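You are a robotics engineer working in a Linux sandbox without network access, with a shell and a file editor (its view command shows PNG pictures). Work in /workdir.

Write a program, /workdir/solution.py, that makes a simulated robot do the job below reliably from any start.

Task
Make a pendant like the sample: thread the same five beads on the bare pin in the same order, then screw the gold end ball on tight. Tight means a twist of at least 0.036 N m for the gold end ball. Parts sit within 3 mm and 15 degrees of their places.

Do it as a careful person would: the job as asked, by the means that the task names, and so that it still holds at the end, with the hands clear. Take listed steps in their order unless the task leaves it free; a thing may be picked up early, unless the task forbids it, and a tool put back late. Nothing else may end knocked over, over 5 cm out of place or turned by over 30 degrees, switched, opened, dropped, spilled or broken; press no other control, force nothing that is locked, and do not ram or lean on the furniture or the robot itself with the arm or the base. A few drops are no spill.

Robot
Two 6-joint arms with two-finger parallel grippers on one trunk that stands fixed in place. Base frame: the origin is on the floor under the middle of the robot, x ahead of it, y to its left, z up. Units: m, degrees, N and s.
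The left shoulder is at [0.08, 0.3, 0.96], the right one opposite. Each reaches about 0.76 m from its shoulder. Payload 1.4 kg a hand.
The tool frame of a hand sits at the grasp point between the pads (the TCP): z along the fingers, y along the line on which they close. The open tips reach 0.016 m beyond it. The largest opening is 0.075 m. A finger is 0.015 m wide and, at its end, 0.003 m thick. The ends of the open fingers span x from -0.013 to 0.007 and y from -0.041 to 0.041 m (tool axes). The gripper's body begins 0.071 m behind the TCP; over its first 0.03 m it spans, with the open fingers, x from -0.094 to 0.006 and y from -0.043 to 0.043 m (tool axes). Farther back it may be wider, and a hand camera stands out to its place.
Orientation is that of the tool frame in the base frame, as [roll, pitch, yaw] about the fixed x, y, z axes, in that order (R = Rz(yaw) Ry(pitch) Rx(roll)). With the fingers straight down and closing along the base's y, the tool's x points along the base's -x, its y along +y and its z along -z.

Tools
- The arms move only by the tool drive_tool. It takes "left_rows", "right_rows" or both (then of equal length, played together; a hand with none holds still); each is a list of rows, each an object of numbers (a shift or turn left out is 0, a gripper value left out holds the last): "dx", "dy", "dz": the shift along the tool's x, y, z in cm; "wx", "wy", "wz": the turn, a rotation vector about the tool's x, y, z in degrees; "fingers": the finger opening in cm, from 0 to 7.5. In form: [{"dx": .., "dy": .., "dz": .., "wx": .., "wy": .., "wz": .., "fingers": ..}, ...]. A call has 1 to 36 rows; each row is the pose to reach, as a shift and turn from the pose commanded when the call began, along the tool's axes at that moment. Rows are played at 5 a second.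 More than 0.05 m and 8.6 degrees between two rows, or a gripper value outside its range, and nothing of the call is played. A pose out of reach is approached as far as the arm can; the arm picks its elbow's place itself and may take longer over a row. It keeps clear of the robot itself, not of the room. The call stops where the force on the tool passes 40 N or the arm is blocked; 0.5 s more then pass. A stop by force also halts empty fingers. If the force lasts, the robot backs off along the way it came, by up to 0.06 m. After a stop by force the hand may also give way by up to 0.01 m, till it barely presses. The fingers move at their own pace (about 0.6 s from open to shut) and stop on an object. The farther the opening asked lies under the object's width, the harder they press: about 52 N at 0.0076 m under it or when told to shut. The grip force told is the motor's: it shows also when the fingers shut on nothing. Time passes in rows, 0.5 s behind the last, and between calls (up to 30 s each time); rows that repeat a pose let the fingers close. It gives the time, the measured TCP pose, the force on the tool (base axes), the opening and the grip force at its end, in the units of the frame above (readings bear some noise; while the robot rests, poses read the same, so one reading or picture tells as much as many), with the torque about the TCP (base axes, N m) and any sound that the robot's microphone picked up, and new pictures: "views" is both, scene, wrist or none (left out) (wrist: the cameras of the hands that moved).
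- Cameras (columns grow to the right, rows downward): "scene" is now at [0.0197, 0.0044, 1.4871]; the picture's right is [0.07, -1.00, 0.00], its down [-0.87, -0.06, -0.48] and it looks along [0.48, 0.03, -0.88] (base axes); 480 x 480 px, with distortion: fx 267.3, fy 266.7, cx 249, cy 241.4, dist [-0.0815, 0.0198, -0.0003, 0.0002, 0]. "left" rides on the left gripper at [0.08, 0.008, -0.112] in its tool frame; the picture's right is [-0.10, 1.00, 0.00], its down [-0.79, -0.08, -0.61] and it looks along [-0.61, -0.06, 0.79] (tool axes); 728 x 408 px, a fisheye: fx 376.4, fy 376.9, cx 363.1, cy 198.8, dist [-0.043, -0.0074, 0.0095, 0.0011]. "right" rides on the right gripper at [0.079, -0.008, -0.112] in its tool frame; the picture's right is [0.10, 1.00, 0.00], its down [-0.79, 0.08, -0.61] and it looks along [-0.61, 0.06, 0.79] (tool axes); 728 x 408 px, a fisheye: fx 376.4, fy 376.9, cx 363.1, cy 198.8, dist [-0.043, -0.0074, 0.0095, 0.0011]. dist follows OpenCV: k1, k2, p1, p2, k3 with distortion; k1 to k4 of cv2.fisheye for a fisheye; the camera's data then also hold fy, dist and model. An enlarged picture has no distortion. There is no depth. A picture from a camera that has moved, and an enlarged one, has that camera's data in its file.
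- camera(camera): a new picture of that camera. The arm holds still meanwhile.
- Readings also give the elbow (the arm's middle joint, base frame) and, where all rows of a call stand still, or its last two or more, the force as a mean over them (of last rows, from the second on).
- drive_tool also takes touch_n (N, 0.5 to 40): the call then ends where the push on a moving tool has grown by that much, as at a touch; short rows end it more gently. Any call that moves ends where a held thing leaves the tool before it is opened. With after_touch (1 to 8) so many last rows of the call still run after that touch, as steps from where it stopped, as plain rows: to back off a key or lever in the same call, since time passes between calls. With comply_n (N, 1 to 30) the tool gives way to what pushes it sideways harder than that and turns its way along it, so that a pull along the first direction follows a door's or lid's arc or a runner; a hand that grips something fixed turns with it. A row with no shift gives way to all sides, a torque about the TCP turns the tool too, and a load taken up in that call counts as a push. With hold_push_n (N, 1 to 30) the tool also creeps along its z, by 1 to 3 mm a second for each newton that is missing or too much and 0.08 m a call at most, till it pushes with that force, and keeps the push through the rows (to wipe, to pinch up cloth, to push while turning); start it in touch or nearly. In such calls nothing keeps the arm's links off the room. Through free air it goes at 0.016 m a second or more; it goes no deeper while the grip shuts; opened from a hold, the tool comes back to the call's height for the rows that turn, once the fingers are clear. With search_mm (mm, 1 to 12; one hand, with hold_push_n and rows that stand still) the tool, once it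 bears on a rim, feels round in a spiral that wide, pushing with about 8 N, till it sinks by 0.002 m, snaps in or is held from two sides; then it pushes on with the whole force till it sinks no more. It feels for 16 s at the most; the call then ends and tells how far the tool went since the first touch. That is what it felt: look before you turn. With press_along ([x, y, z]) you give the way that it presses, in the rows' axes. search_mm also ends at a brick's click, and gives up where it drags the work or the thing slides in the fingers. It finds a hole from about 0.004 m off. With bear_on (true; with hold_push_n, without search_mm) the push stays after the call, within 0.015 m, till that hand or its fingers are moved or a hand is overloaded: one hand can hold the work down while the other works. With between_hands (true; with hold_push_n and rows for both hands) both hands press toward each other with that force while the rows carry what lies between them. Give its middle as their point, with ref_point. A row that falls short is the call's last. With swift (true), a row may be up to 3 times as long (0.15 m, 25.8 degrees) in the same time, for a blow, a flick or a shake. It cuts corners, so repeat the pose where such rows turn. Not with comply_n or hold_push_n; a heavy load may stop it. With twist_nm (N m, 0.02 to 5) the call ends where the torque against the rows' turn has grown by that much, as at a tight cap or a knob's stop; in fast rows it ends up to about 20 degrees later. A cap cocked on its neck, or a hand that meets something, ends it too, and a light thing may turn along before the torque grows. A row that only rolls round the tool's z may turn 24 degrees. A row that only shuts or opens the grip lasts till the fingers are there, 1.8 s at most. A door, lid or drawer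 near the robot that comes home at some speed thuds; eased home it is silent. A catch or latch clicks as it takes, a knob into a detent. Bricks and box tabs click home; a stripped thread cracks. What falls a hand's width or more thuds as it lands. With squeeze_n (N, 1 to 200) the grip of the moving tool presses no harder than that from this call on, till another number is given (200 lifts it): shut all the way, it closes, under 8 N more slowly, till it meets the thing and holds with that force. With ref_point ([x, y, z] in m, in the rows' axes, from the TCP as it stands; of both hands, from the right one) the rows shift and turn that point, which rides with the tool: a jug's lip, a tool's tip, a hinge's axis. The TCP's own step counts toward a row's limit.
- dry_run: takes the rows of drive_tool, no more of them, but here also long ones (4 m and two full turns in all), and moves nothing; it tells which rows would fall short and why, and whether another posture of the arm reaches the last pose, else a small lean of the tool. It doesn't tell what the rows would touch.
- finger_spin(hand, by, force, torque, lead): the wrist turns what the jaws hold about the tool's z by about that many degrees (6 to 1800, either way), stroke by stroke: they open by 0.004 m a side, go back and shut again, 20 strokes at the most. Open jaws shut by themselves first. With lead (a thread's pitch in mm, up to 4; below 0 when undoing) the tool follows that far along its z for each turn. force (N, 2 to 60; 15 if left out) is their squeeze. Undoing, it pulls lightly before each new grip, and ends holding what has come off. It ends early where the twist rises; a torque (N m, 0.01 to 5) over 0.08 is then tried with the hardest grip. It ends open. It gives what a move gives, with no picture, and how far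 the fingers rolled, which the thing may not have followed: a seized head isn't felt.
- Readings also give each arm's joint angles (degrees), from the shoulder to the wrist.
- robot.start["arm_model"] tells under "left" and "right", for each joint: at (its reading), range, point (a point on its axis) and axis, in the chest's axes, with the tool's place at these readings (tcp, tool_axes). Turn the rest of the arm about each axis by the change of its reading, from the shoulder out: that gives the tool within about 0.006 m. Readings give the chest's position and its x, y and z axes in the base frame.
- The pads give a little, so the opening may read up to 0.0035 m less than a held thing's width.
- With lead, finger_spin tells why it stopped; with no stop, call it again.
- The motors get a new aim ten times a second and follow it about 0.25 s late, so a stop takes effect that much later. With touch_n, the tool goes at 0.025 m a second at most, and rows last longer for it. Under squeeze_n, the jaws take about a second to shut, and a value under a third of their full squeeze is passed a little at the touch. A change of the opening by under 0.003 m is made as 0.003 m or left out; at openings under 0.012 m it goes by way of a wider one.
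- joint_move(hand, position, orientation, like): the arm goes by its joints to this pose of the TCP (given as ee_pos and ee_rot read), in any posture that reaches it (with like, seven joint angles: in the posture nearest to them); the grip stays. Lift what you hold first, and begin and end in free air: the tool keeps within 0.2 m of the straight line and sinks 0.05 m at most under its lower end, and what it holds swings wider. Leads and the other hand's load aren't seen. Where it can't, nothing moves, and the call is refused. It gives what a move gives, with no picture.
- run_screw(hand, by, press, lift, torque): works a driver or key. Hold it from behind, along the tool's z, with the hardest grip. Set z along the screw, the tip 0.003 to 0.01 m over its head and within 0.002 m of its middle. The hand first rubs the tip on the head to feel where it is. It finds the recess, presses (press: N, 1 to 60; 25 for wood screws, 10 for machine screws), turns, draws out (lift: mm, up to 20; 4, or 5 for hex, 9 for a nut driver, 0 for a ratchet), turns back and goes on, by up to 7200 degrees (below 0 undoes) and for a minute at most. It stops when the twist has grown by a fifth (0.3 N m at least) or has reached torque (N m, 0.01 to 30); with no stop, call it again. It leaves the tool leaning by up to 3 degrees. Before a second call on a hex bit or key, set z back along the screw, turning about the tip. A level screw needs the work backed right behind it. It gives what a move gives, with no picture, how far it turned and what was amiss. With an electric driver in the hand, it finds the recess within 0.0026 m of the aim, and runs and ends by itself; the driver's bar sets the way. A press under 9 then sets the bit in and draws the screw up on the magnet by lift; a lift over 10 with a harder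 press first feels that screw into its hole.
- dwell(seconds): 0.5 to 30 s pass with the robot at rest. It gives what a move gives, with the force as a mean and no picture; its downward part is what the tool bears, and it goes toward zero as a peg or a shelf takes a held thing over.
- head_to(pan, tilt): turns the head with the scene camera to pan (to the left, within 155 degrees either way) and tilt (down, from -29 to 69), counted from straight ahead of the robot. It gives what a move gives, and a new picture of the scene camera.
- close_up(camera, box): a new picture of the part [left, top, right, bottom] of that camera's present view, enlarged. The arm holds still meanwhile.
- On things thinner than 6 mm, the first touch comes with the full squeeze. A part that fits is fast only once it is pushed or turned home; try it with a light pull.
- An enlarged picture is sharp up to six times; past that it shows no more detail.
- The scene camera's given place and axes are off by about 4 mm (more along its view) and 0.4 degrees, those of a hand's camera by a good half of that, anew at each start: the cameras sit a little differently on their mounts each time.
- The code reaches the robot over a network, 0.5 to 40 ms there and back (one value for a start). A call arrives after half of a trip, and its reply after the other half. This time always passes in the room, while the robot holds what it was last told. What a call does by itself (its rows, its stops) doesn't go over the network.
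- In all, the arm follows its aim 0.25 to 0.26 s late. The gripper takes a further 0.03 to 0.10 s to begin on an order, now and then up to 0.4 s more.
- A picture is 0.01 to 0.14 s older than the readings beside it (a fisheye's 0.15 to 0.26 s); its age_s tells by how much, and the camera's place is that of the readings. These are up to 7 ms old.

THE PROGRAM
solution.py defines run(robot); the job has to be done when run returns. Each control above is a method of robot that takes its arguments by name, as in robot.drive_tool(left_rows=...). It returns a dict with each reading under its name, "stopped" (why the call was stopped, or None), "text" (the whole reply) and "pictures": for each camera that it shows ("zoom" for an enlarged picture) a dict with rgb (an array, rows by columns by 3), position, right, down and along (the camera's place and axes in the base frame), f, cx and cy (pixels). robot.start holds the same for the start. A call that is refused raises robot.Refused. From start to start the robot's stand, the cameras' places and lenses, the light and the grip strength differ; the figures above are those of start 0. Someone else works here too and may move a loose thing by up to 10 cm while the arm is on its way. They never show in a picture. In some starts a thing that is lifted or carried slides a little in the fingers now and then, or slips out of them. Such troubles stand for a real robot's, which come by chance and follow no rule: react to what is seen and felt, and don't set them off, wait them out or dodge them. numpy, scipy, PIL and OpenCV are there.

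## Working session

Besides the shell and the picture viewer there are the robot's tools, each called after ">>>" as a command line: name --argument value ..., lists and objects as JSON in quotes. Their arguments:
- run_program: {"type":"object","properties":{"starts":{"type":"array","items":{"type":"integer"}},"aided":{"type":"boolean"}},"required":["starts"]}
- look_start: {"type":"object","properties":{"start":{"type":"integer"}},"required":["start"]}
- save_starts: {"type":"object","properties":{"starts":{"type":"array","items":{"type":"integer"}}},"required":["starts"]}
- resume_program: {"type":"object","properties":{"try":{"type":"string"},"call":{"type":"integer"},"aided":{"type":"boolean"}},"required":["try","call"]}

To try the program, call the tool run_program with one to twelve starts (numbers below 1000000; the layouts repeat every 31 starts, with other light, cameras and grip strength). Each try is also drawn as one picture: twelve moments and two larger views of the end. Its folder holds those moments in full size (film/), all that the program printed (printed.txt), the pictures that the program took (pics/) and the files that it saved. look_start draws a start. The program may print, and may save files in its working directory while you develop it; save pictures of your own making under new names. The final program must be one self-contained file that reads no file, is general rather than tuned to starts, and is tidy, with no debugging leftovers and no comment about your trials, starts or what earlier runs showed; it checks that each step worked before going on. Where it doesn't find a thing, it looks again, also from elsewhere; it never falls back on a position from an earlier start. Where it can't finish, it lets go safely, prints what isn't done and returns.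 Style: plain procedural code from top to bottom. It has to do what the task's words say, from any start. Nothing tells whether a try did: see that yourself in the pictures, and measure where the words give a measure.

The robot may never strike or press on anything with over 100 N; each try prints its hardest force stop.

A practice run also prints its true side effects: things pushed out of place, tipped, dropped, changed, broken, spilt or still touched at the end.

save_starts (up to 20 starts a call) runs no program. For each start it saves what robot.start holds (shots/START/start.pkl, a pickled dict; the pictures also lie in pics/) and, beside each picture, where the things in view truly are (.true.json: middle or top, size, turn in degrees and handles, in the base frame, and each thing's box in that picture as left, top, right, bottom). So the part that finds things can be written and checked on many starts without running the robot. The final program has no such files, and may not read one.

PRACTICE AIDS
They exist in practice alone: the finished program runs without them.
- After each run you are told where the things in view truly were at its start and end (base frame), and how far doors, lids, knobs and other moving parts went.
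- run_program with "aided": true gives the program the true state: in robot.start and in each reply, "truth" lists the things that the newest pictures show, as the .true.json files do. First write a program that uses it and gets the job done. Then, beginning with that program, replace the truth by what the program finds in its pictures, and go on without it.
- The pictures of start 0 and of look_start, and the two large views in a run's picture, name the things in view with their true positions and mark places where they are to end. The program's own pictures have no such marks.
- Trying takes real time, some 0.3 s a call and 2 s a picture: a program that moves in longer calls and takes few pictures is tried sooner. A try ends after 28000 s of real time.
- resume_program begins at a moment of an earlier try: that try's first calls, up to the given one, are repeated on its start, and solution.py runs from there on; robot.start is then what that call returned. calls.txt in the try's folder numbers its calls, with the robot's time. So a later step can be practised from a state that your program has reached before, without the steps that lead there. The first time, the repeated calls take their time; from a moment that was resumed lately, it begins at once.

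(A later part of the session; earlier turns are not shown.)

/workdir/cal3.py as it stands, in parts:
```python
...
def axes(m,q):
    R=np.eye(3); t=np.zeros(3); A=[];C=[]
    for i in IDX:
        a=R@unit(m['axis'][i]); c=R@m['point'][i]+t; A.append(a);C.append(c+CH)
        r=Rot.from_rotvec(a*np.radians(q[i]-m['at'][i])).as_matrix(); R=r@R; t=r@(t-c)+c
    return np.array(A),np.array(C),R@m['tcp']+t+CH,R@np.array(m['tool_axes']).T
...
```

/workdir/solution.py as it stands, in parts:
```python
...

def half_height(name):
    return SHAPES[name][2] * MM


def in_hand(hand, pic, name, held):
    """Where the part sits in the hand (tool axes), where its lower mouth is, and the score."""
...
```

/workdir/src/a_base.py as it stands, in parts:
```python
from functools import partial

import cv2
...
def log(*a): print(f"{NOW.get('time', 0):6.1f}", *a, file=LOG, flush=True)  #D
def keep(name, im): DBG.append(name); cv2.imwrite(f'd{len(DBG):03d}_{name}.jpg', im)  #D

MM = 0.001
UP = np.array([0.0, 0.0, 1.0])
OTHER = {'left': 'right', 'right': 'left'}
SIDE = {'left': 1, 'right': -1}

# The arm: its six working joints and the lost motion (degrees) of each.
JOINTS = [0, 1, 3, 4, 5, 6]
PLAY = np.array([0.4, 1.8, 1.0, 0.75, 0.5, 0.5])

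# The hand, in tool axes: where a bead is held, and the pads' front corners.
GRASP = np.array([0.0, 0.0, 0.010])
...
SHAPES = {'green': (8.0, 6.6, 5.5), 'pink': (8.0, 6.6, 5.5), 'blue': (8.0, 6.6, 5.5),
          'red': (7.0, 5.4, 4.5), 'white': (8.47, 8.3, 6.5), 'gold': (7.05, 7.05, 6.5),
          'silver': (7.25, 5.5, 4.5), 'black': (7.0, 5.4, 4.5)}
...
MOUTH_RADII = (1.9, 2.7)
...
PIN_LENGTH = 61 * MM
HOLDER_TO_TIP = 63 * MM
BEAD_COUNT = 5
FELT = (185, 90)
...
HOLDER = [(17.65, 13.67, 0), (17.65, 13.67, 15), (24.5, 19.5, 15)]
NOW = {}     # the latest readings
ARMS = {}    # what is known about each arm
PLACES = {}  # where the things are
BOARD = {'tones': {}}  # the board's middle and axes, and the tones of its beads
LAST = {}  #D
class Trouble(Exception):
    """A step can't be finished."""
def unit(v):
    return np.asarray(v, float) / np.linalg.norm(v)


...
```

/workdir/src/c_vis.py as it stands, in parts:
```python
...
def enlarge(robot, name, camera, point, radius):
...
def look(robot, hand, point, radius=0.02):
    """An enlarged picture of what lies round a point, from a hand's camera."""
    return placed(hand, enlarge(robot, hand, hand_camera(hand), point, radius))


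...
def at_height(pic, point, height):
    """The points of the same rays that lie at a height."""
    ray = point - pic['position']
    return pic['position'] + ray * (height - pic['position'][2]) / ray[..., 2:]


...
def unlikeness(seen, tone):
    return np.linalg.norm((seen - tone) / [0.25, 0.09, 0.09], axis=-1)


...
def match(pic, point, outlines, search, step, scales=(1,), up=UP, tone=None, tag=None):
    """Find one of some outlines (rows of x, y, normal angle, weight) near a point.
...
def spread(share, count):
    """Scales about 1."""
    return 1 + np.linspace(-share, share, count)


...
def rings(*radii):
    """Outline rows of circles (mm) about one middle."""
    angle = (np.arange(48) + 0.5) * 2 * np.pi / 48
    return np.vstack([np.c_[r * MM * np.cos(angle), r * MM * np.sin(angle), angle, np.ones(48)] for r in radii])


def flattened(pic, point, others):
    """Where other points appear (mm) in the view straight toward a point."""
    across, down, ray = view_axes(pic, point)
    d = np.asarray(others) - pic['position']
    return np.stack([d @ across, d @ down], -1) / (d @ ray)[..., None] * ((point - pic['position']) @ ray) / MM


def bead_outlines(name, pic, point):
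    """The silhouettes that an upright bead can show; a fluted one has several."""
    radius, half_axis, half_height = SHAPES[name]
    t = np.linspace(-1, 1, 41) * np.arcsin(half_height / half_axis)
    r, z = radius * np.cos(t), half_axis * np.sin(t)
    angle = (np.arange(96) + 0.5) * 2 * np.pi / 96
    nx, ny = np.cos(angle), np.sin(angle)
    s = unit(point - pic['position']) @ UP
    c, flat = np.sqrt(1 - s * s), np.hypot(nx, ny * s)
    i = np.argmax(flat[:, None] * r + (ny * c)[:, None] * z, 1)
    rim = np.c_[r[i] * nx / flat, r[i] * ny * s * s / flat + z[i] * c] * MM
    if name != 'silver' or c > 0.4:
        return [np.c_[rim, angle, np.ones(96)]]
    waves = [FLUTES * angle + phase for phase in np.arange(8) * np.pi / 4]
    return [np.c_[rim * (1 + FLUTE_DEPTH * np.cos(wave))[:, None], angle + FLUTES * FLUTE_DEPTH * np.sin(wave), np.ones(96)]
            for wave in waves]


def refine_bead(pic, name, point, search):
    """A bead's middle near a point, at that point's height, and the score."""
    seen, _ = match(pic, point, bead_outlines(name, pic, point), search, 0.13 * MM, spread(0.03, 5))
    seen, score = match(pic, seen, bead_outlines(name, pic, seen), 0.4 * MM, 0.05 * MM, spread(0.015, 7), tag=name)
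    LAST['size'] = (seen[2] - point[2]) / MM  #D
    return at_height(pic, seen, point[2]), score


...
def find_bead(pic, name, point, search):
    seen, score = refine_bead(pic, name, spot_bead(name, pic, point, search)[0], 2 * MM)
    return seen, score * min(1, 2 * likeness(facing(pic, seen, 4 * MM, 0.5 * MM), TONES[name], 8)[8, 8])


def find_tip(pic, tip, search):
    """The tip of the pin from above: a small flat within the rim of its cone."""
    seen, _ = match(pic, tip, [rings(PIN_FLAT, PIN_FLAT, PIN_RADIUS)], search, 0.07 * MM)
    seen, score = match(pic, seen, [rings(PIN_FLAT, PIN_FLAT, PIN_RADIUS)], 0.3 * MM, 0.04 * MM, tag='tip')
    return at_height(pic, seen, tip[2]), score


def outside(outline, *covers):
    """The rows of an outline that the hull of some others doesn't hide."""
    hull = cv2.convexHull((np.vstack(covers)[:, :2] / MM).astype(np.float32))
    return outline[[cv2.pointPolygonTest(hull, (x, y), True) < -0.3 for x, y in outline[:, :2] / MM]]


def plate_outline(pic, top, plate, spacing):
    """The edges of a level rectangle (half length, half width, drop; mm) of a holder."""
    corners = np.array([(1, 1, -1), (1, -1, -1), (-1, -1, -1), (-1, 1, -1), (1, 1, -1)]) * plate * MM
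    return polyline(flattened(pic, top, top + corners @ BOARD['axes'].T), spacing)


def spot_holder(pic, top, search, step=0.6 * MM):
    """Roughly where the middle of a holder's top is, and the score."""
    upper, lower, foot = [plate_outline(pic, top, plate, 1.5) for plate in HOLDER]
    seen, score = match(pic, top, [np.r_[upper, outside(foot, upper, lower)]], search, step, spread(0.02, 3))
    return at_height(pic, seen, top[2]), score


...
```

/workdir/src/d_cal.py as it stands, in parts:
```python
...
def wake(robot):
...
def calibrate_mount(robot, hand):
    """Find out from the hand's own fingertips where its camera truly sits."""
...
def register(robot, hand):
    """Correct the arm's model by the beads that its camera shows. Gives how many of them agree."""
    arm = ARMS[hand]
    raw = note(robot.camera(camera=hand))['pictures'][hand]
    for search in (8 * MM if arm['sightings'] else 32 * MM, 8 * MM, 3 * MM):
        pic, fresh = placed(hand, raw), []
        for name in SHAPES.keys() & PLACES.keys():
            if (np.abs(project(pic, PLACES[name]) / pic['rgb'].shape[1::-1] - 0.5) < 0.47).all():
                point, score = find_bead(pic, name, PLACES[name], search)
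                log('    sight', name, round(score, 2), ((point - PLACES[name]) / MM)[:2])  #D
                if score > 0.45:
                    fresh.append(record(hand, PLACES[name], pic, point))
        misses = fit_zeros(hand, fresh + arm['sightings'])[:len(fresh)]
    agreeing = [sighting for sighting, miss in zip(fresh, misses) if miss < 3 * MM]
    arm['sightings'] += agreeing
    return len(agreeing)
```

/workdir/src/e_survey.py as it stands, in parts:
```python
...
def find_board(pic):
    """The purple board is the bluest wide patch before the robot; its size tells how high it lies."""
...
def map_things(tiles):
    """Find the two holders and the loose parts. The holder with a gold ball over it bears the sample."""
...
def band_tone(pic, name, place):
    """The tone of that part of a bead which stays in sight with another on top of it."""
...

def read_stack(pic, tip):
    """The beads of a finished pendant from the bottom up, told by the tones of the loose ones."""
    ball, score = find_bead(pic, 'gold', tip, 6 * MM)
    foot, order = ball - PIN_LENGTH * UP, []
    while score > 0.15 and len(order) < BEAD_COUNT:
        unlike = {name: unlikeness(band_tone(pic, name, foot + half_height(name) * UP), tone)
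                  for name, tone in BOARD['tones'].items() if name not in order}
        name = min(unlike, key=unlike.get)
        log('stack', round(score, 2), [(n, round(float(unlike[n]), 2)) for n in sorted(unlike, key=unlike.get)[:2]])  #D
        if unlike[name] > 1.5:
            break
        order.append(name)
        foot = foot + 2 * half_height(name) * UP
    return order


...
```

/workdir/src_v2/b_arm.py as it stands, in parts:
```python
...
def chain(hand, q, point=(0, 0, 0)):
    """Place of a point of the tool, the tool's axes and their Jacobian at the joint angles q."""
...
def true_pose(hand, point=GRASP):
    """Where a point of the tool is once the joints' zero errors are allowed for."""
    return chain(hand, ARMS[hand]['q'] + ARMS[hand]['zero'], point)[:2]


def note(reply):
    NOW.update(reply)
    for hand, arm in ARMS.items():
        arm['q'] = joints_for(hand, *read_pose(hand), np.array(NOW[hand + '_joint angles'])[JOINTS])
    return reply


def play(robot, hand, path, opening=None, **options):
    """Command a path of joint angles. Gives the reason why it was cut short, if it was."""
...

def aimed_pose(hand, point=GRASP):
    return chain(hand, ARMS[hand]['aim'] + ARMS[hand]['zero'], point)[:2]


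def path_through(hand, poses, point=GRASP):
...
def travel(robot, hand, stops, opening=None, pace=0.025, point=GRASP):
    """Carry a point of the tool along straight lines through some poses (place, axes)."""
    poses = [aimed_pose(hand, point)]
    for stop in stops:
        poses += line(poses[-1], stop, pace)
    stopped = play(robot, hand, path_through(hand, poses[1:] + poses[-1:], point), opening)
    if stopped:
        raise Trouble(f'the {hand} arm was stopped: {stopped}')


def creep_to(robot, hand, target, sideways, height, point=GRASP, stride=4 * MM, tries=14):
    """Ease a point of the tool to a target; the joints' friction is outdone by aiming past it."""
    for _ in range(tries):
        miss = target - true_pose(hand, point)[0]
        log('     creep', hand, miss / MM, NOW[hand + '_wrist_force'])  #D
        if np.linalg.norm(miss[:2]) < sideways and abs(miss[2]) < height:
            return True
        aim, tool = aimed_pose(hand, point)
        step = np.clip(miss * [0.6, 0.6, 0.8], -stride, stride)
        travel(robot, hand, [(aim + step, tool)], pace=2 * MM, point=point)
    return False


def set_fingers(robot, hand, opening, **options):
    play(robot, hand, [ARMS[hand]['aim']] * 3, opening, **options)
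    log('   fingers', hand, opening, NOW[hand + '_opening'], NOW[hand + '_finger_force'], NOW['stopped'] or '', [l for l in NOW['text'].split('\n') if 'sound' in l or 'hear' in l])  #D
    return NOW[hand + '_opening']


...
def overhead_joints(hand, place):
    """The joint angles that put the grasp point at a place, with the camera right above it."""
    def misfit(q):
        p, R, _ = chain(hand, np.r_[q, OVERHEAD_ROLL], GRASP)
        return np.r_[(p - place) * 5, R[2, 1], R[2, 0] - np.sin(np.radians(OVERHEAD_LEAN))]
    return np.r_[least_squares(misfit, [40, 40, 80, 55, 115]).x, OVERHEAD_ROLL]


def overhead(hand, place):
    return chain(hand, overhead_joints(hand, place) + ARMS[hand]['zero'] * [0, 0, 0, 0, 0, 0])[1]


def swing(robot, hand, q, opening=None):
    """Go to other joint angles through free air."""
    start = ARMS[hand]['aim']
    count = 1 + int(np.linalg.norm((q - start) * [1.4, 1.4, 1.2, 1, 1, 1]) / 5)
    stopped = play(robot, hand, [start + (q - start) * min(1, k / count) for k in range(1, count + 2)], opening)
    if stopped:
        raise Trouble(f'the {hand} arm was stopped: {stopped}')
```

```bash
cd /workdir; cat src/x5.py; echo -----; cat src/x7b.py; echo -----; cat src/x8.py; echo; cat mont.py; cat off.py
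```

```text
def posture(hand,place,lean=25,roll=-112):
    def misfit(q):
        p,R,_=chain(hand,np.r_[q,roll],GRASP)
        return np.r_[(p-place)*5,R[2,1],R[2,0]-np.sin(np.radians(lean))]
    return np.r_[least_squares(misfit,[40,40,80,55,115]).x,roll]
def overhead(hand,place): return chain(hand,posture(hand,place))[1]
def swing(robot,hand,place,tool,seed,opening=None):
    arm=ARMS[hand]; q=joints_for(hand,place,tool,seed,GRASP)-arm['zero']
    n=int(np.abs(q-arm['aim']).max()/6)+1
    s=play(robot,hand,[arm['aim']+(q-arm['aim'])*min(1,k/n) for k in range(1,n+2)],opening)
    if s: raise Trouble(s)
def tru(name):
    for t in NOW.get('truth',[]):
        if name in t['name']: return np.array(t['centre'])
def snap(robot,hand,point,r,tag):
    raw=enlarge(robot,hand,hand_camera(hand),point,r); pic=placed(hand,raw)
    SNAPS.append((tag,hand,pic,point,true_pose(hand),ARMS[hand]['q'].copy()))
    keep(tag,pic['rgb'][:,:,::-1]); return pic
SNAPS=[]
def see(robot,hand):
    r=robot.camera(camera=hand); NOW['truth']=r.get('truth',[]); keep('full',r['pictures'][hand]['rgb'][:,:,::-1])
def prepare(robot):
    wake(robot); truth_places(robot)
    for hand in OTHER:
        p,R=true_pose(hand)
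        travel(robot,hand,[(p+0.09*UP,R)],opening=0.034)
        calibrate_mount(robot,hand)
-----
def restore(robot,path):
    a,p,k=pickle.load(open(path,'rb')); ARMS.update(a); PLACES.update(p); NOW.update(robot.start); 
    return k
def state(robot,hand):
    see(robot,hand)
    return [(t['name'][:4],((np.array(t['centre'])-PLACES['pin'])/MM).round().tolist(),t.get('yaw'),t.get('tilt')) for t in NOW['truth'] if 'gold' in t['name'] or 'bare' in t['name']]
-----

def run(robot):
    restore(robot,'/workdir/runs/022_start7/stroke11.pkl')
    note(robot.dwell(seconds=0.5))
    hand='right'; ball=PLACES['pin']+0.0*UP
    az=heading(hand,ball)
    for k,sq in enumerate((6,6,6,6,6,6,6,10,10,15,20,30,50)):
        travel(robot,hand,[(ball,attitude(az+40))],opening=0.026)
        creep_to(robot,hand,ball,1*MM,2*MM,tries=3)
        set_fingers(robot,hand,0,squeeze_n=sq)
        log('before',k,sq,state(robot,hand),(true_pose(hand)[0]-ball)/MM,NOW[hand+'_wrist_force'],NOW[hand+'_moment'])
        for dy in (20,0,-20,-40):
            R=attitude(az+dy); P=ball-0.006*UP
            poses=line(aimed_pose(hand),(P,R),0.003)
            play(robot,hand,path_through(hand,poses+poses[-1:]*3))
            snd=[l for l in NOW['text'].split('\n') if 'sound' in l or 'hear' in l]
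            log('  at',dy,state(robot,hand),(true_pose(hand)[0]-ball)/MM,NOW[hand+'_wrist_force'],NOW[hand+'_moment'],NOW[hand+'_finger_force'],snd)
        if k==0: log(NOW['text'])
        set_fingers(robot,hand,0.026)
        log('after',k,state(robot,hand))
        store(f'stroke{k}')

import sys,cv2,numpy as np
def mont(files,cols,out,scale=1.0,label=False):
    ims=[cv2.imread(f) if isinstance(f,str) else f for f in files]
    ims=[cv2.resize(i,None,fx=scale,fy=scale,interpolation=cv2.INTER_AREA) if scale!=1 else i for i in ims]
    h=max(i.shape[0] for i in ims); w=max(i.shape[1] for i in ims)
    rows=(len(ims)+cols-1)//cols
    M=np.zeros((rows*h,cols*w,3),np.uint8)
    for k,i in enumerate(ims):
        M[k//cols*h:k//cols*h+i.shape[0],k%cols*w:k%cols*w+i.shape[1]]=i
        if isinstance(files[k],str): cv2.putText(M,files[k].split('/')[-1][:-4],(k%cols*w+3,k//cols*h+12),0,0.4,(0,255,255),1)
    cv2.imwrite(out,M)
if __name__=='__main__':
    mont(sys.argv[3:],int(sys.argv[1]),'/tmp/m.png',float(sys.argv[2]))
import os,sys,glob,json,shutil
sys.path.insert(0,'/workdir')
from vis0 import load,pixel_ray
from mont import mont
shutil.rmtree('/tmp/off',ignore_errors=True); os.makedirs('/tmp/off'); os.chdir('/tmp/off')
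exec(''.join(open('/workdir/src/'+f).read() for f in sorted(os.listdir('/workdir/src')) if f[1]=='_' and f[0]<'x'))
def show(cols,scale,pat='*'): mont([cv2.imread(f) for f in sorted(glob.glob(f'/tmp/off/d*{pat}.jpg'))],cols,'/tmp/m.png',scale)
```

View /workdir/start0/pics/000_scene.png

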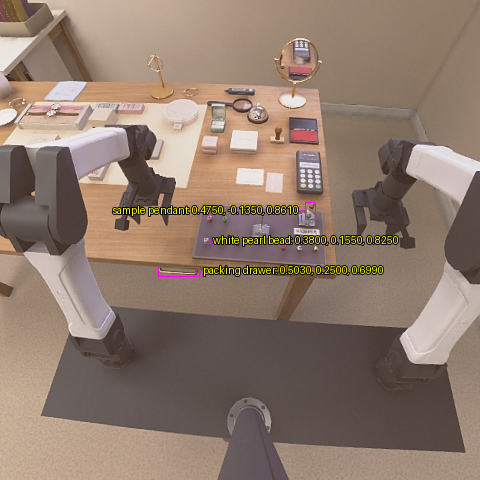

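```bash
cd /workdir; cat src/x7.py; echo ----; cat src/x6b.py; ls runs; ls runs/022_start7 | head -50; sed -n 1,40p runs/022_start7/dbg.txt | cut -c1-220
```

```text
def restore(robot,path):
    a,p,k=pickle.load(open(path,'rb')); ARMS.update(a); PLACES.update(p); NOW.update(robot.start); 
    return k
def state(robot,hand):
    see(robot,hand)
    return [(t['name'][:4],((np.array(t['centre'])-PLACES['pin'])/MM).round().tolist(),t.get('yaw'),t.get('tilt')) for t in NOW['truth'] if 'gold' in t['name'] or 'bare' in t['name']]
def run(robot):
    restore(robot,'/workdir/runs/021_start7/released.pkl')
    note(robot.dwell(seconds=0.5))
    hand='right'; ball=PLACES['pin']+0.002*UP; PLACES['gold']=ball
    p,R=aimed_pose(hand); travel(robot,hand,[(p+0.05*UP,R)])
    az=heading(hand,ball)
    P=ball+0.04*UP-0.03*attitude(az)[:,2]
    swing(robot,hand,P,attitude(az),np.array([30,40,80,55,90,0.]),0.034)
    ARMS[hand]['sightings']=[]
    register(robot,hand,0.02)
    for dy,up in ((0,0.012),(40,0.012),(-40,0.012),(0,0.005)):
        travel(robot,hand,[(ball+up*UP,attitude(az+dy))])
        pic=look(robot,hand,ball); b,sc=find_bead(pic,'gold',ball,12*MM)
        log('ball',dy,(b-ball)/MM,sc); record(hand,'gold',pic,b); fit_zeros(hand)
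    store('side')
    for k in range(12):
        travel(robot,hand,[(ball,attitude(az+40))],opening=0.026)
        creep_to(robot,hand,ball,1*MM,1.5*MM,tries=4)
        if k<2: snap(robot,hand,ball,0.02,'open')
        set_fingers(robot,hand,0,squeeze_n=10)
        if k<2: snap(robot,hand,ball,0.02,'shut')
        log('before',k,state(robot,hand),(true_pose(hand)[0]-ball)/MM,NOW[hand+'_wrist_force'],NOW[hand+'_moment'])
        for dy in (0,-40):
            travel(robot,hand,[(ball-0.001*UP,attitude(az+dy))])
            log('  at',dy,state(robot,hand),(true_pose(hand)[0]-ball)/MM,NOW[hand+'_wrist_force'],NOW[hand+'_moment'])
        if k<2: snap(robot,hand,ball,0.02,'end')
        set_fingers(robot,hand,0.026)
        log('after',k,state(robot,hand))
        store(f'stroke{k}')
----

def store(name,**k):
    pickle.dump((ARMS,PLACES,k),open(name+'.pkl','wb')); log('STORED',name)
def by_truth(robot,hand,name,target,tol=0.6):
    for k in range(8):
        see(robot,hand); miss=target-tru(name)
        log('  truth miss',miss/MM,NOW[hand+'_wrist_force'])
        if np.abs(miss[:2]).max()<tol*MM and abs(miss[2])<1.5*MM: return
        creep_to(robot,hand,true_pose(hand)[0]+miss*0.8,0.5*MM,1*MM,tries=3)
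002_start1
004_start0
004_start1
004_start3
004_start7
005_start1
006_start1
007_start1
008_start1
008_start5
009_start1
009_start4
009_start6
010_start13
010_start2
010_start3
010_start6
010_start7
010_start9
011_start5
012_start1
012_start5
012_start7
013_start7
014_start7
015_start7
016_start7
017_start1
017_start6
017_start7
018_start1
018_start5
019_start7
020_start7
021_start7
022_start7
023_start7
024_start5
025_start5
026_start5
027_start1
027_start3
027_start6
027_start7
028_start7
029_start6
029_start7
calls.txt
d001_green.jpg
d002_pink.jpg
d003_blue.jpg
d004_white.jpg
d005_gold.jpg
d006_green.jpg
d007_pink.jpg
d008_blue.jpg
d009_white.jpg
d010_gold.jpg
d011_gold.jpg
d012_gold.jpg
d013_gold.jpg
d014_gold.jpg
d015_open.jpg
d016_shut.jpg
d017_full.jpg
d018_full.jpg
d019_full.jpg
d020_end.jpg
d021_full.jpg
d022_open.jpg
d023_shut.jpg
d024_full.jpg
d025_full.jpg
d026_full.jpg
d027_end.jpg
d028_full.jpg
d029_full.jpg
d030_full.jpg
d031_full.jpg
d032_full.jpg
d033_full.jpg
d034_full.jpg
d035_full.jpg
d036_full.jpg
d037_full.jpg
d038_full.jpg
d039_full.jpg
d040_full.jpg
d041_full.jpg
d042_full.jpg
d043_full.jpg
d044_full.jpg
d045_full.jpg
d046_full.jpg
d047_full.jpg
d048_full.jpg
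d049_full.jpg
  67.3 zeros right [ 0.63 -0.94  1.55 -1.73 -0.45 -3.86] [0.3 0.4 0.5 0.1 0.5]
  67.3 zeros right [ 0.53 -0.89  1.75 -2.06 -0.7  -3.9 ] [0.3 0.4 0.4 0.2 0.5]
  70.0 ball 0 [ 1.09  1.56 -1.49] 0.38897961378097534
  70.0 zeros right [ 0.47 -0.85  1.58 -1.86 -0.79 -3.96] [0.3 0.4 0.4 0.1 0.7 0.5]
  72.3 ball 40 [ 1.9   4.11 -0.39] 0.4215342402458191
  72.3 zeros right [ 0.44 -0.74  1.41 -1.69 -0.8  -3.66] [0.6 0.6 0.5 0.4 0.6 0.8 1.6]
  76.1 ball -40 [0.25 2.31 0.42] 0.4341222643852234
  76.1 zeros right [ 0.32 -0.92  1.69 -1.79 -0.99 -3.62] [0.7 0.6 0.5 0.4 1.  0.9 1.5 1.6]
  78.4 ball 0 [ 2.18  1.96 -0.95] 0.38779568672180176
  78.4 zeros right [ 0.29 -1.07  1.98 -1.99 -1.03 -3.63] [0.8 0.5 0.5 0.4 1.1 1.1 1.4 1.4 0.6]
  78.4 STORED side
  80.7      creep right [ 0.82 -1.08 -4.28] [-3.4, -1.7, -0.8]
  81.9      creep right [ 0.32 -0.58 -3.08] [-3.5, -1.8, 0.6]
  83.0      creep right [ 0.13 -0.76 -2.09] [-0.3, 0.0, 1.2]
  84.0      creep right [-0.26  0.26 -0.28] [0.0, 0.4, 0.7]
  86.0    fingers right 0 0.0134 5.8  []
  86.0 before 0 [('gold', [0.0, 0.0, 2.0], -81.0, 0), ('bare', [0.0, 0.0, -39.0], -90.0, 0)] [-1.04 -0.97 -4.58] [-3.3, -2.0, 0.4] [0.0, -0.04, -0.02]
  88.3   at 0 [('gold', [3.0, 0.0, 2.0], -119.0, 2), ('bare', [1.0, 0.0, -39.0], -90.0, 2)] [-0.44  0.68 -4.8 ] [2.1, 1.6, 0.4] [-0.03, -0.02, 0.01]
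  90.5   at -40 [('gold', [-1.0, -3.0, 5.0], -159.0, 3), ('bare', [0.0, -1.0, -36.0], -91.0, 2)] [-3.08 -1.18 -0.81] [-3.7, -2.9, -0.6] [0.03, 0.01, 0.06]
  91.9    fingers right 0.026 0.0264 0.0  []
  91.9 after 0 [('gold', [0.0, 0.0, 2.0], -158.0, 0), ('bare', [0.0, 0.0, -39.0], -90.0, 0)]
  91.9 STORED stroke0
  95.5      creep right [ 1.35 -1.07 -4.38] [-3.0, -2.2, -0.1]
  96.7      creep right [ 0.74 -0.57 -3.07] [-1.6, -0.6, 0.7]
  97.9      creep right [-0.19 -0.27 -3.2 ] [-0.5, -0.3, -0.1]
  99.0      creep right [-0.76 -0.47 -0.52] [-0.8, 0.2, 0.3]
 101.2    fingers right 0 0.0131 13.3  []
 101.2 before 1 [('gold', [0.0, 0.0, 2.0], -158.0, 0), ('bare', [0.0, 0.0, -39.0], -90.0, 0)] [-0.12 -0.36 -3.82] [-4.1, -1.4, -0.5] [0.01, -0.05, -0.01]
 103.5   at 0 [('gold', [2.0, 0.0, 2.0], 163.0, 2), ('bare', [1.0, 0.0, -39.0], -90.0, 2)] [ 0.48  0.91 -3.95] [1.1, 0.0, 0.2] [0.0, -0.02, 0.04]
 105.7   at -40 [('gold', [0.0, -3.0, 7.0], 122.0, 2), ('bare', [0.0, -1.0, -33.0], -92.0, 2)] [-1.61 -1.27  2.44] [-2.6, -2.8, -0.9] [0.05, 0.0, 0.02]
 107.2    fingers right 0.026 0.0261 0.0  []
 107.2 after 1 [('gold', [0.0, 0.0, 2.0], 124.0, 0), ('bare', [0.0, 0.0, -39.0], -90.0, 0)]
 107.2 STORED stroke1
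 110.8      creep right [ 2.   -0.66 -4.1 ] [-3.6, -1.8, -0.8]
 112.0      creep right [ 1.8  -0.16 -2.57] [-2.6, -1.6, 0.8]
 113.1      creep right [1.63 0.47 1.77] [-3.9, -1.8, -1.5]
 114.1      creep right [-0.44 -0.46  0.39] [-3.5, -1.0, -1.3]
 116.0    fingers right 0 0.0131 11.5  []
 116.0 before 2 [('gold', [2.0, 0.0, 2.0], 124.0, 1), ('bare', [1.0, 0.0, -39.0], -90.0, 1)] [1.69 0.81 0.03] [-2.2, -0.1, 0.2] [-0.04, -0.01, -0.02]
 118.2   at 0 [('gold', [2.0, 0.0, 2.0], 86.0, 2), ('bare', [1.0, 0.0, -39.0], -90.0, 2)] [ 1.47  1.73 -0.22] [1.6, 0.9, 0.1] [0.02, -0.04, 0.06]
```

```bash
cd /workdir/runs/022_start7; python3 ../../mont.py 4 0.55 d011_gold.jpg d012_gold.jpg d015_open.jpg d016_shut.jpg d020_end.jpg d017_full.jpg; cat printed.txt | head -20
```

```text
(no output)
```

View /tmp/m.png

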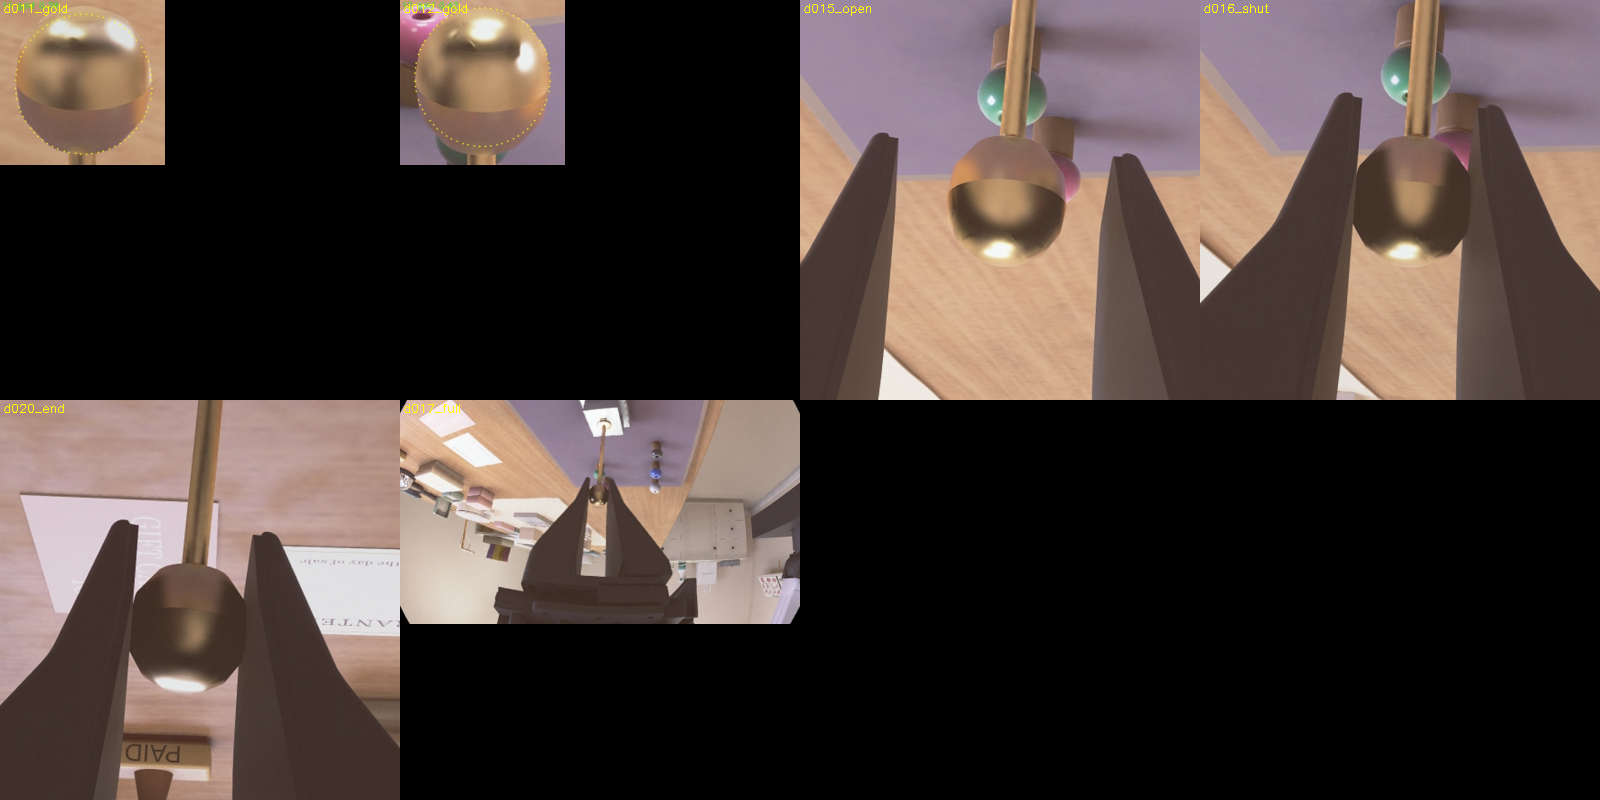

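```bash
cd /workdir && cp -r src src_v3 && python3 - <<'EOF'
import re
def sub(f,a,b):
    s=open('src/'+f).read(); assert a in s,(f,a); open('src/'+f,'w').write(s.replace(a,b))
sub('a_base.py','from functools import partial\n','from functools import lru_cache, partial\nfrom itertools import permutations\n')
sub('a_base.py','''# The arm: its six working joints and the lost motion (degrees) of each.
JOINTS = [0, 1, 3, 4, 5, 6]
PLAY = np.array([0.4, 1.8, 1.0, 0.75, 0.5, 0.5])
''','''# The arm: its six working joints, and a dying shake of them (degrees) that outdoes their friction.
JOINTS = [0, 1, 3, 4, 5, 6]
SHAKE = np.array([(1.2, 1.2, -1.1, -1.1, 0.9, 0.9, -0.7, -0.7, 0, 0),
                  (1, -1, 1, -1, 1, -1, 0.8, -0.6, 0, 0),
                  (0, 1, 1, -1, -1, 0.8, 0.8, -0.6, 0, 0)])[[0, 1, 2, 2, 0, 2]].T * [0.37, 0.9, 0.5, 0.4, 0.3, 0.25]
''')
s=open('src/b_arm.py').read()
a=s.index('def creep_to'); b=s.index('def set_fingers')
s=s[:a]+'''def settle(robot, hand, place, tool, point=GRASP):
    """Aim at a pose near by and shake the joints about it, so that they rest in the middle of their play."""
    move(robot, hand, path_through(hand, [(place, tool)], point)[0] + SHAKE)


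'''+s[b:]
s=s.replace('''    stopped = play(robot, hand, path_through(hand, poses[1:] + poses[-1:], point), opening)
    if stopped:
        raise Trouble(f'the {hand} arm was stopped: {stopped}')
''','''    move(robot, hand, path_through(hand, poses[1:] + poses[-1:], point), opening)
''').replace('''    stopped = play(robot, hand, [start + (q - start) * min(1, k / count) for k in range(1, count + 2)], opening)
    if stopped:
        raise Trouble(f'the {hand} arm was stopped: {stopped}')
''','''    move(robot, hand, [start + (q - start) * min(1, k / count) for k in range(1, count + 2)], opening)
''').replace('''def aimed_pose(''','''def move(robot, hand, path, opening=None):
    stopped = play(robot, hand, path, opening)
    if stopped:
        raise Trouble(f'the {hand} arm was stopped: {stopped}')


def aimed_pose(''').replace(" + ARMS[hand]['zero'] * [0, 0, 0, 0, 0, 0]","")
s+='''

def rise(robot, hand, opening=None):
    """Lift the hand clear of everything on the board."""
    place, tool = aimed_pose(hand)
    travel(robot, hand, [(np.r_[place[:2], max(place[2], PLACES['pin'][2] + 0.032)], tool)], opening, 8 * MM)


def park(robot, hand):
    """Take the hand out to its side, where it hides nothing from the head."""
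    shoulder = ARMS[hand]['chest'] + ARMS[hand]['model']['point'][0]
    swing(robot, hand, overhead_joints(hand, np.array([0.33, 0.36 * SIDE[hand], NOW['chest position'][2] + 0.01])))
'''
s=s.replace("    shoulder = ARMS[hand]['chest'] + ARMS[hand]['model']['point'][0]\n","")
open('src/b_arm.py','w').write(s)
sub('c_vis.py','def bead_outlines(','''def half_height(name):
    return SHAPES[name][2] * MM


def bead_outlines(''')
sub('d_cal.py','else 32 * MM','else 45 * MM')
s=open('src/e_survey.py').read()
a=s.index('def read_stack')
s=s[:a]+'''def read_stack(robot, tip):
    """The beads of a finished pendant from the bottom up, told by the tones of the loose ones."""
    pic = enlarge(robot, 'scene', BOARD['view'], tip, 0.1)
    ball, score = find_bead(pic, 'gold', tip, 6 * MM)

    @lru_cache(None)
    def unlike(name, level):
        place = ball + (level - PIN_LENGTH + half_height(name)) * UP
        return min(3, unlikeness(band_tone(pic, name, place), BOARD['tones'][name]))

    def misfit(order):
        levels = np.cumsum([0] + [2 * half_height(name) for name in order]).round(4)
        return np.mean([unlike(name, level) for name, level in zip(order, levels)])

    order = min(permutations(BOARD['tones'], BEAD_COUNT), key=misfit, default=None)
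    log('stack', round(score, 2), [(''.join(n[0] + n[2] for n in o), round(misfit(o), 2)) for o in sorted(permutations(BOARD['tones'], BEAD_COUNT), key=misfit)[:3]])  #D
    return order if order and score > 0.15 and misfit(order) < 1 else None


def survey(robot):
    """Look over the board with the head's camera, from other angles if need be."""
    for pan in (0, -25, 25):
        wide = BOARD['view'] = note(robot.head_to(pan=pan, tilt=56))['pictures']['scene']
        if not (find_board(wide) and find_board(enlarge(robot, 'scene', wide, BOARD['middle'], 0.25))):
            continue
        half = BOARD['axes'][:, 0] * FELT[0] * MM / 2
        if map_things([enlarge(robot, 'scene', wide, BOARD['middle'] + side * half + 0.02 * UP, 0.135) for side in (-1, 1)]):
            return
    raise Trouble('the bead board was not found')
'''
open('src/e_survey.py','w').write(s)
EOF
cat > src/f_pick.py <<'EOF'


# ---------------------------------------------------------------- picking

def in_hand(hand, pic, name, held):
    """Where the held part's middle is now, in the tool's axes."""
    place, tool = true_pose(hand, held)
    seen, score = refine_bead(pic, name, place, 4 * MM)
    LAST['score'] = round(score, 2)  #D
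    if NOW[hand + '_opening'] < 8 * MM:
        raise Trouble(f'the {name} part is not in the fingers')
    return held + tool.T @ (seen - place)


def lower_mouth(hand, pic, name, held):
    """The way from the held part's middle to its lower mouth, in the tool's axes."""
    place, tool = true_pose(hand, held)
    top = place + half_height(name) * UP
    if name != 'gold':
        seen, score = match(pic, top, [rings(*MOUTH_RADII)], 2 * MM, 0.06 * MM, tag='mouth')
        top = at_height(pic, seen, top[2])
        log('     mouth', round(score, 2), 'tilt', np.degrees((top - place)[:2] / half_height(name)))  #D
    return tool.T @ (place - top)


def pick(robot, hand, name):
    """Take a part off its stand, as little as possible off its middle. Gives its place in the tool's axes."""
    bead = PLACES[name]
    tool = overhead(hand, bead)
    travel(robot, hand, [(np.r_[bead[:2], aimed_pose(hand)[0][2]], tool), (bead + 0.035 * UP, tool)], 0.028)
    for k in range(12):
        bead, score = find_bead(look(robot, hand, bead), name, bead, (5 if k else 15) * MM)
        miss = bead - true_pose(hand)[0]
        log('pick', name, 'miss', miss / MM, round(miss @ tool[:, 1] / MM, 2), 'score', round(score, 2), 'vs map', (bead - PLACES[name])[:2] / MM, 'size', round(LAST['size'], 1))  #D
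        if score < 0.3:
            raise Trouble(f'the {name} part is not where it was')
        slack = (0.4 if name == 'gold' else 0.6) + 0.06 * k
        if abs(miss @ tool[:, 1]) < slack * MM and np.linalg.norm(miss[:2]) < 2.5 * slack * MM and abs(miss[2]) < 2.5 * MM:
            break
        if k == 0:
            travel(robot, hand, [(bead + 0.012 * UP, tool)], pace=8 * MM)
            settle(robot, hand, bead + 0.008 * UP, tool)
        else:
            settle(robot, hand, aimed_pose(hand)[0] + miss * (1 if k == 1 else 0.7), tool)
    else:
        raise Trouble(f'the fingers did not settle round the {name} part')
    set_fingers(robot, hand, 0, squeeze_n=10)
    place, tool = true_pose(hand)
    held = GRASP + tool.T @ (bead - place)
    log('  gripped', held / MM, in_hand(hand, look(robot, hand, bead), name, held) / MM, truth_of(name))  #D
    place, tool = aimed_pose(hand)
    travel(robot, hand, [(place + 0.025 * UP, tool)], pace=4 * MM)
    del PLACES[name]
    return held
EOF
cat > src/g_thread.py <<'EOF'


# ---------------------------------------------------------------- threading

def track_holder(hand, pic, top, search, scales=(1,)):
    """The middle of the holder's top, from those of its edges that the hand leaves in sight."""
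    place, tool = true_pose(hand)
    half = NOW[hand + '_opening'] / 2
    hull = [(x, side * (half + y), z) for side in (-1, 1)
            for x, y, z in ((0.011, 0, 0.016), (0.007, 0.005, 0.01), (0.007, 0.025, -0.04), (-0.05, 0.025, -0.04))]
    cover = flattened(pic, top, place + np.array(hull) @ tool.T) * MM
    outline = outside(plate_outline(pic, top, HOLDER[0], 0.5), cover)
    seen, score = match(pic, top, [outline], search, 0.2 * MM)
    seen, score = match(pic, seen, [outline], 0.6 * MM, 0.1 * MM, scales, tag='holder')
    return seen, score


def sight_pin(robot, hand, name, held):
    """Bring the camera right over the pin. Gives the picture, the holder's top and the way from there to the tip."""
    tip = PLACES['pin']
    tool = overhead(hand, tip + 0.01 * UP)
    beside = tip - 0.02 * unit(tool[:, 2] * [1, 1, 0]) + (half_height(name) + 0.014) * UP
    rise(robot, hand)
    travel(robot, hand, [(np.r_[beside[:2], aimed_pose(hand)[0][2]], tool), (beside, tool)], point=held)
    pic = look(robot, hand, tip - 0.006 * unit(tool[:, 2] * [1, 1, 0]), 0.028)
    top, _ = spot_holder(pic, tip - HOLDER_TO_TIP * UP, 12 * MM, 0.4 * MM)
    top, score = track_holder(hand, pic, top, 2 * MM, spread(0.03, 25))
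    tip, clear = find_tip(pic, top + HOLDER_TO_TIP * UP, 4 * MM)
    log('pin', name, 'top', (top + HOLDER_TO_TIP * UP - PLACES['pin']) / MM, round(score, 2), 'lean', (tip - top)[:2] / MM, round(clear, 2))  #D
    if score < 0.25 or clear < 0.25:
        raise Trouble('the pin is not where it was')
    return pic, top, tip - top


def thread(robot, hand, name, held):
    """Lower the held part over the pin. Gives whether it went on."""
    pic, top, pin = sight_pin(robot, hand, name, held)
    held = in_hand(hand, pic, name, held)
    mouth, gripped = lower_mouth(hand, pic, name, held), held
    tool = aimed_pose(hand)[1]
    depth = 3 * MM if name == 'gold' else half_height(name) + 2 * MM
    drop = chain(hand, ARMS[hand]['q'], held)[2][:3, 1]
    settle(robot, hand, top + pin + 0.012 * UP, tool, held + mouth)
    lowered = 0
    for k in range(30):
        pic = look(robot, hand, top + 0.6 * pin, 0.026)
        held = in_hand(hand, pic, name, held)
        if np.linalg.norm(held - gripped) > 0.6 * MM:
            mouth, gripped = lower_mouth(hand, pic, name, held), held
        top, score = track_holder(hand, pic, top, 5 * MM)
        miss = top + pin - true_pose(hand, held + mouth)[0]
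        gap = -miss[2]
        off = miss + max(gap, 0) * drop / drop[2]
        lag = true_pose(hand)[0][2] - aimed_pose(hand)[0][2]
        log('  gap', round(gap / MM, 1), 'off', off[:2] / MM, 'lag', round(lag / MM, 1), 'holder', round(score, 2), round((track_holder(hand, pic, top, 1 * MM, spread(0.03, 25))[0] - top)[2] / MM, 1), 'held', held / MM, LAST['score'], round(LAST['size'], 1), truth_of(name), NOW[hand + '_wrist_force'])  #D
        if gap < -depth and name != 'gold':
            return True
        if lowered and lag > 15 * MM:
            return gap < -depth
        if gap < 2 * MM and not lowered and np.linalg.norm(off[:2]) > 1.5 * MM:
            return False
        if gap < 9.5 * MM and np.linalg.norm(off[:2]) < (1.4 if lowered else 0.7) * MM or gap < 2 * MM:
            step = 3 * MM if lowered else 7 * MM
            lowered += step
            move(robot, hand, [ARMS[hand]['aim'] - [0, share * step / drop[2], 0, 0, 0, 0] for share in (0.5, 1)])
        else:
            shift = np.r_[0.75 * off[:2], lowered - np.clip(0.7 * (gap - 7 * MM), -4 * MM, 4 * MM) * (not lowered)]
            settle(robot, hand, aimed_pose(hand)[0] + shift, tool)
            lowered = 0
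    return False
EOF
cat > src/x14.py <<'EOF'

def truth_of(name):
    for t in NOW.get('seen truth',[]):
        if name in t['name']: return ((np.array(t['centre'])-LAST['pin'])/MM).round().astype(int).tolist(),t.get('tilt')
def store(name,**k):
    pickle.dump((ARMS,PLACES,BOARD,LAST,k),open(name+'.pkl','wb')); log('STORED',name)
def bring(robot,hand):
    P=PLACES['pin']+[-0.02,0,0.045]
    swing(robot,hand,overhead_joints(hand,P)-ARMS[hand]['zero'],0.075)
def run(robot):
    wake(robot)
    T={t['name']:np.array(t['centre']) for t in robot.start['truth']}
    LAST['pin']=np.r_[T['sample pendant'][:2]-[0.05,-0.135],0.896]
    for hand in OTHER:
        p,R=true_pose(hand)
        travel(robot,hand,[(p+0.09*UP,R)],opening=0.034)
        calibrate_mount(robot,hand)
        park(robot,hand)
    survey(robot)
    log('map error',(PLACES['pin']-LAST['pin'])/MM)
    order=read_stack(robot,PLACES['sample']); print(order)
    current=None
    for name in order+('gold',):
        hand=max(OTHER,key=lambda h:min(overhead_joints(h,P)[2] for P in (PLACES[name],PLACES['pin']+0.02*UP)))
        log('HAND',name,hand)
        if hand!=current:
            if current: park(robot,current)
            bring(robot,hand)
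            if not ARMS[hand]['sightings']: register(robot,hand)
            current=hand
        held=pick(robot,hand,name)
        for attempt in range(3):
            if thread(robot,hand,name,held): break
            log('FAILED attempt')
        set_fingers(robot,hand,0.028)
        rise(robot,hand)
        pic=look(robot,hand,PLACES['pin']); keep('result',cv2.resize(pic['rgb'][:,:,::-1],(300,300)))
        log('RESULT',name,truth_of(name))
    store('placed',hand=hand)
EOF
./mk.sh x14.py && echo ok
```

```text
ok
```

>>> run_program --starts '[5]' --aided true

```text
start 5: the program crashed; ended at 67 s after 36 calls; force stops 0; side effects: pe green is still touched; picture: runs/030_start5/film.png
truly, at the start (base frame, m): green glass bead middle [0.455, 0.06, 0.824], turned -90.0 degrees; fluted silver bead middle [0.375, -0.16, 0.823], turned -90.0 degrees; white pearl bead middle [0.38, 0.105, 0.825], turned -90.0 degrees; pink glass bead middle [0.455, 0.105, 0.824], turned -90.0 degrees; black glass bead middle [0.38, 0.015, 0.823], turned -90.0 degrees; gold end ball middle [0.375, -0.205, 0.826], turned -90.0 degrees; sample pendant middle [0.475, -0.185, 0.861], turned -90.0 degrees; red glass bead middle [0.375, -0.115, 0.823], turned -90.0 degrees; terminal enter key middle [0.601, -0.224, 0.827], slid to -0.0 (shut 0.0, open 0.002); terminal zero key middle [0.601, -0.2, 0.827], slid to -0.0 (shut 0.0, open 0.002); packing drawer middle [0.503, 0.2, 0.699], slid to 0.0 (shut 0.0, open 0.28); terminal nine key middle [0.622, -0.224, 0.827], slid to -0.0 (shut 0.0, open 0.002); terminal clear key middle [0.601, -0.176, 0.827], slid to -0.0 (shut 0.0, open 0.002); blue glass bead middle [0.38, 0.06, 0.824], turned -90.0 degrees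; terminal eight key middle [0.622, -0.2, 0.827], slid to -0.0 (shut 0.0, open 0.002); bare pendant pin middle [0.425, -0.05, 0.857], turned -90.0 degrees
truly, at the end (base frame, m): green glass bead middle [0.427, -0.052, 0.909], turned -99.0 degrees; fluted silver bead middle [0.375, -0.16, 0.823], turned -90.0 degrees; white pearl bead middle [0.38, 0.105, 0.825], turned -90.0 degrees; pink glass bead middle [0.455, 0.105, 0.824], turned -90.0 degrees; black glass bead middle [0.38, 0.015, 0.823], turned -90.0 degrees; gold end ball middle [0.375, -0.205, 0.826], turned -90.0 degrees; bare pendant pin middle [0.425, -0.05, 0.857], turned -90.0 degrees; bead board middle [0.425, -0.05, 0.816], turned -90.0 degrees; red glass bead middle [0.375, -0.115, 0.823], turned -90.0 degrees; sample pendant middle [0.475, -0.185, 0.861], turned -90.0 degrees; blue glass bead middle [0.38, 0.06, 0.824], turned -90.0 degrees; terminal clear key middle [0.601, -0.176, 0.827], slid to -0.0 (shut 0.0, open 0.002); pink gift card middle [0.63, -0.085, 0.8], turned -2.0 degrees; terminal zero key middle [0.601, -0.2, 0.827], slid to -0.0 (shut 0.0, open 0.002); terminal seven key middle [0.622, -0.176, 0.827], slid to -0.0 (shut 0.0, open 0.002); guarantee card middle [0.65, -0.002, 0.8], turned -90.0 degrees
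truly, parts that move: terminal enter key slides from 0 (shut) to 2 (open) mm: -0 at the start, -0 to -0 on the way, -0 at the end; terminal zero key slides from 0 (shut) to 2 (open) mm: -0 at the start, -0 to -0 on the way, -0 at the end; packing drawer slides from 0 (shut) to 280 (open) mm: 0 at the start, 0 to 0 on the way, 0 at the end; terminal nine key slides from 0 (shut) to 2 (open) mm: -0 at the start, -0 to -0 on the way, -0 at the end; terminal clear key slides from 0 (shut) to 2 (open) mm: -0 at the start, -0 to -0 on the way, -0 at the end; terminal eight key slides from 0 (shut) to 2 (open) mm: -0 at the start, -0 to -0 on the way, -0 at the end; terminal seven key slides from 0 (shut) to 2 (open) mm: -0 at the start, -0 to -0 on the way, -0 at the end
('green', 'silver', 'white', 'pink', 'black')
Traceback (most recent call last):
  File "solution.py", line 801, in run
    if thread(robot,hand,name,held): break
       ~~~~~~^^^^^^^^^^^^^^^^^^^^^^
  File "solution.py", line 753, in thread
    log('  gap', round(gap / MM, 1), 'off', off[:2] / MM, 'lag', round(lag / MM, 1), 'holder', round(score, 2), round((track_holder(hand, pic, top, 1 * MM, spread(0.03, 25))[0] - top)[2] / MM, 1), 'held', held / MM, LAST['score'], round(LAST['size'], 1), truth_of(name), NOW[hand + '_wrist_force'])  #D
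                                                                                                                       ~~~~~~~~~~~~^^^^^^^^^^^^^^^^^^^^^^^^^^^^^^^^^^^^^^^^^^
  File "solution.py", line 711, in track_holder
    seen, score = match(pic, top, [outline], search, 0.2 * MM)
                  ~~~~~^^^^^^^^^^^^^^^^^^^^^^^^^^^^^^^^^^^^^^^
  File "solution.py", line 340, in match
    reach = max(np.abs(outline[:, :2]).max() * scale for outline, scale in trials)
  File "solution.py", line 340, in <genexpr>
    reach = max(np.abs(outline[:, :2]).max() * scale for outline, scale in trials)
                ~~~~~~~~~~~~~~~~~~~~~~~~~~^^
ValueError: zero-size array to reduction operation maximum which has no identity
```

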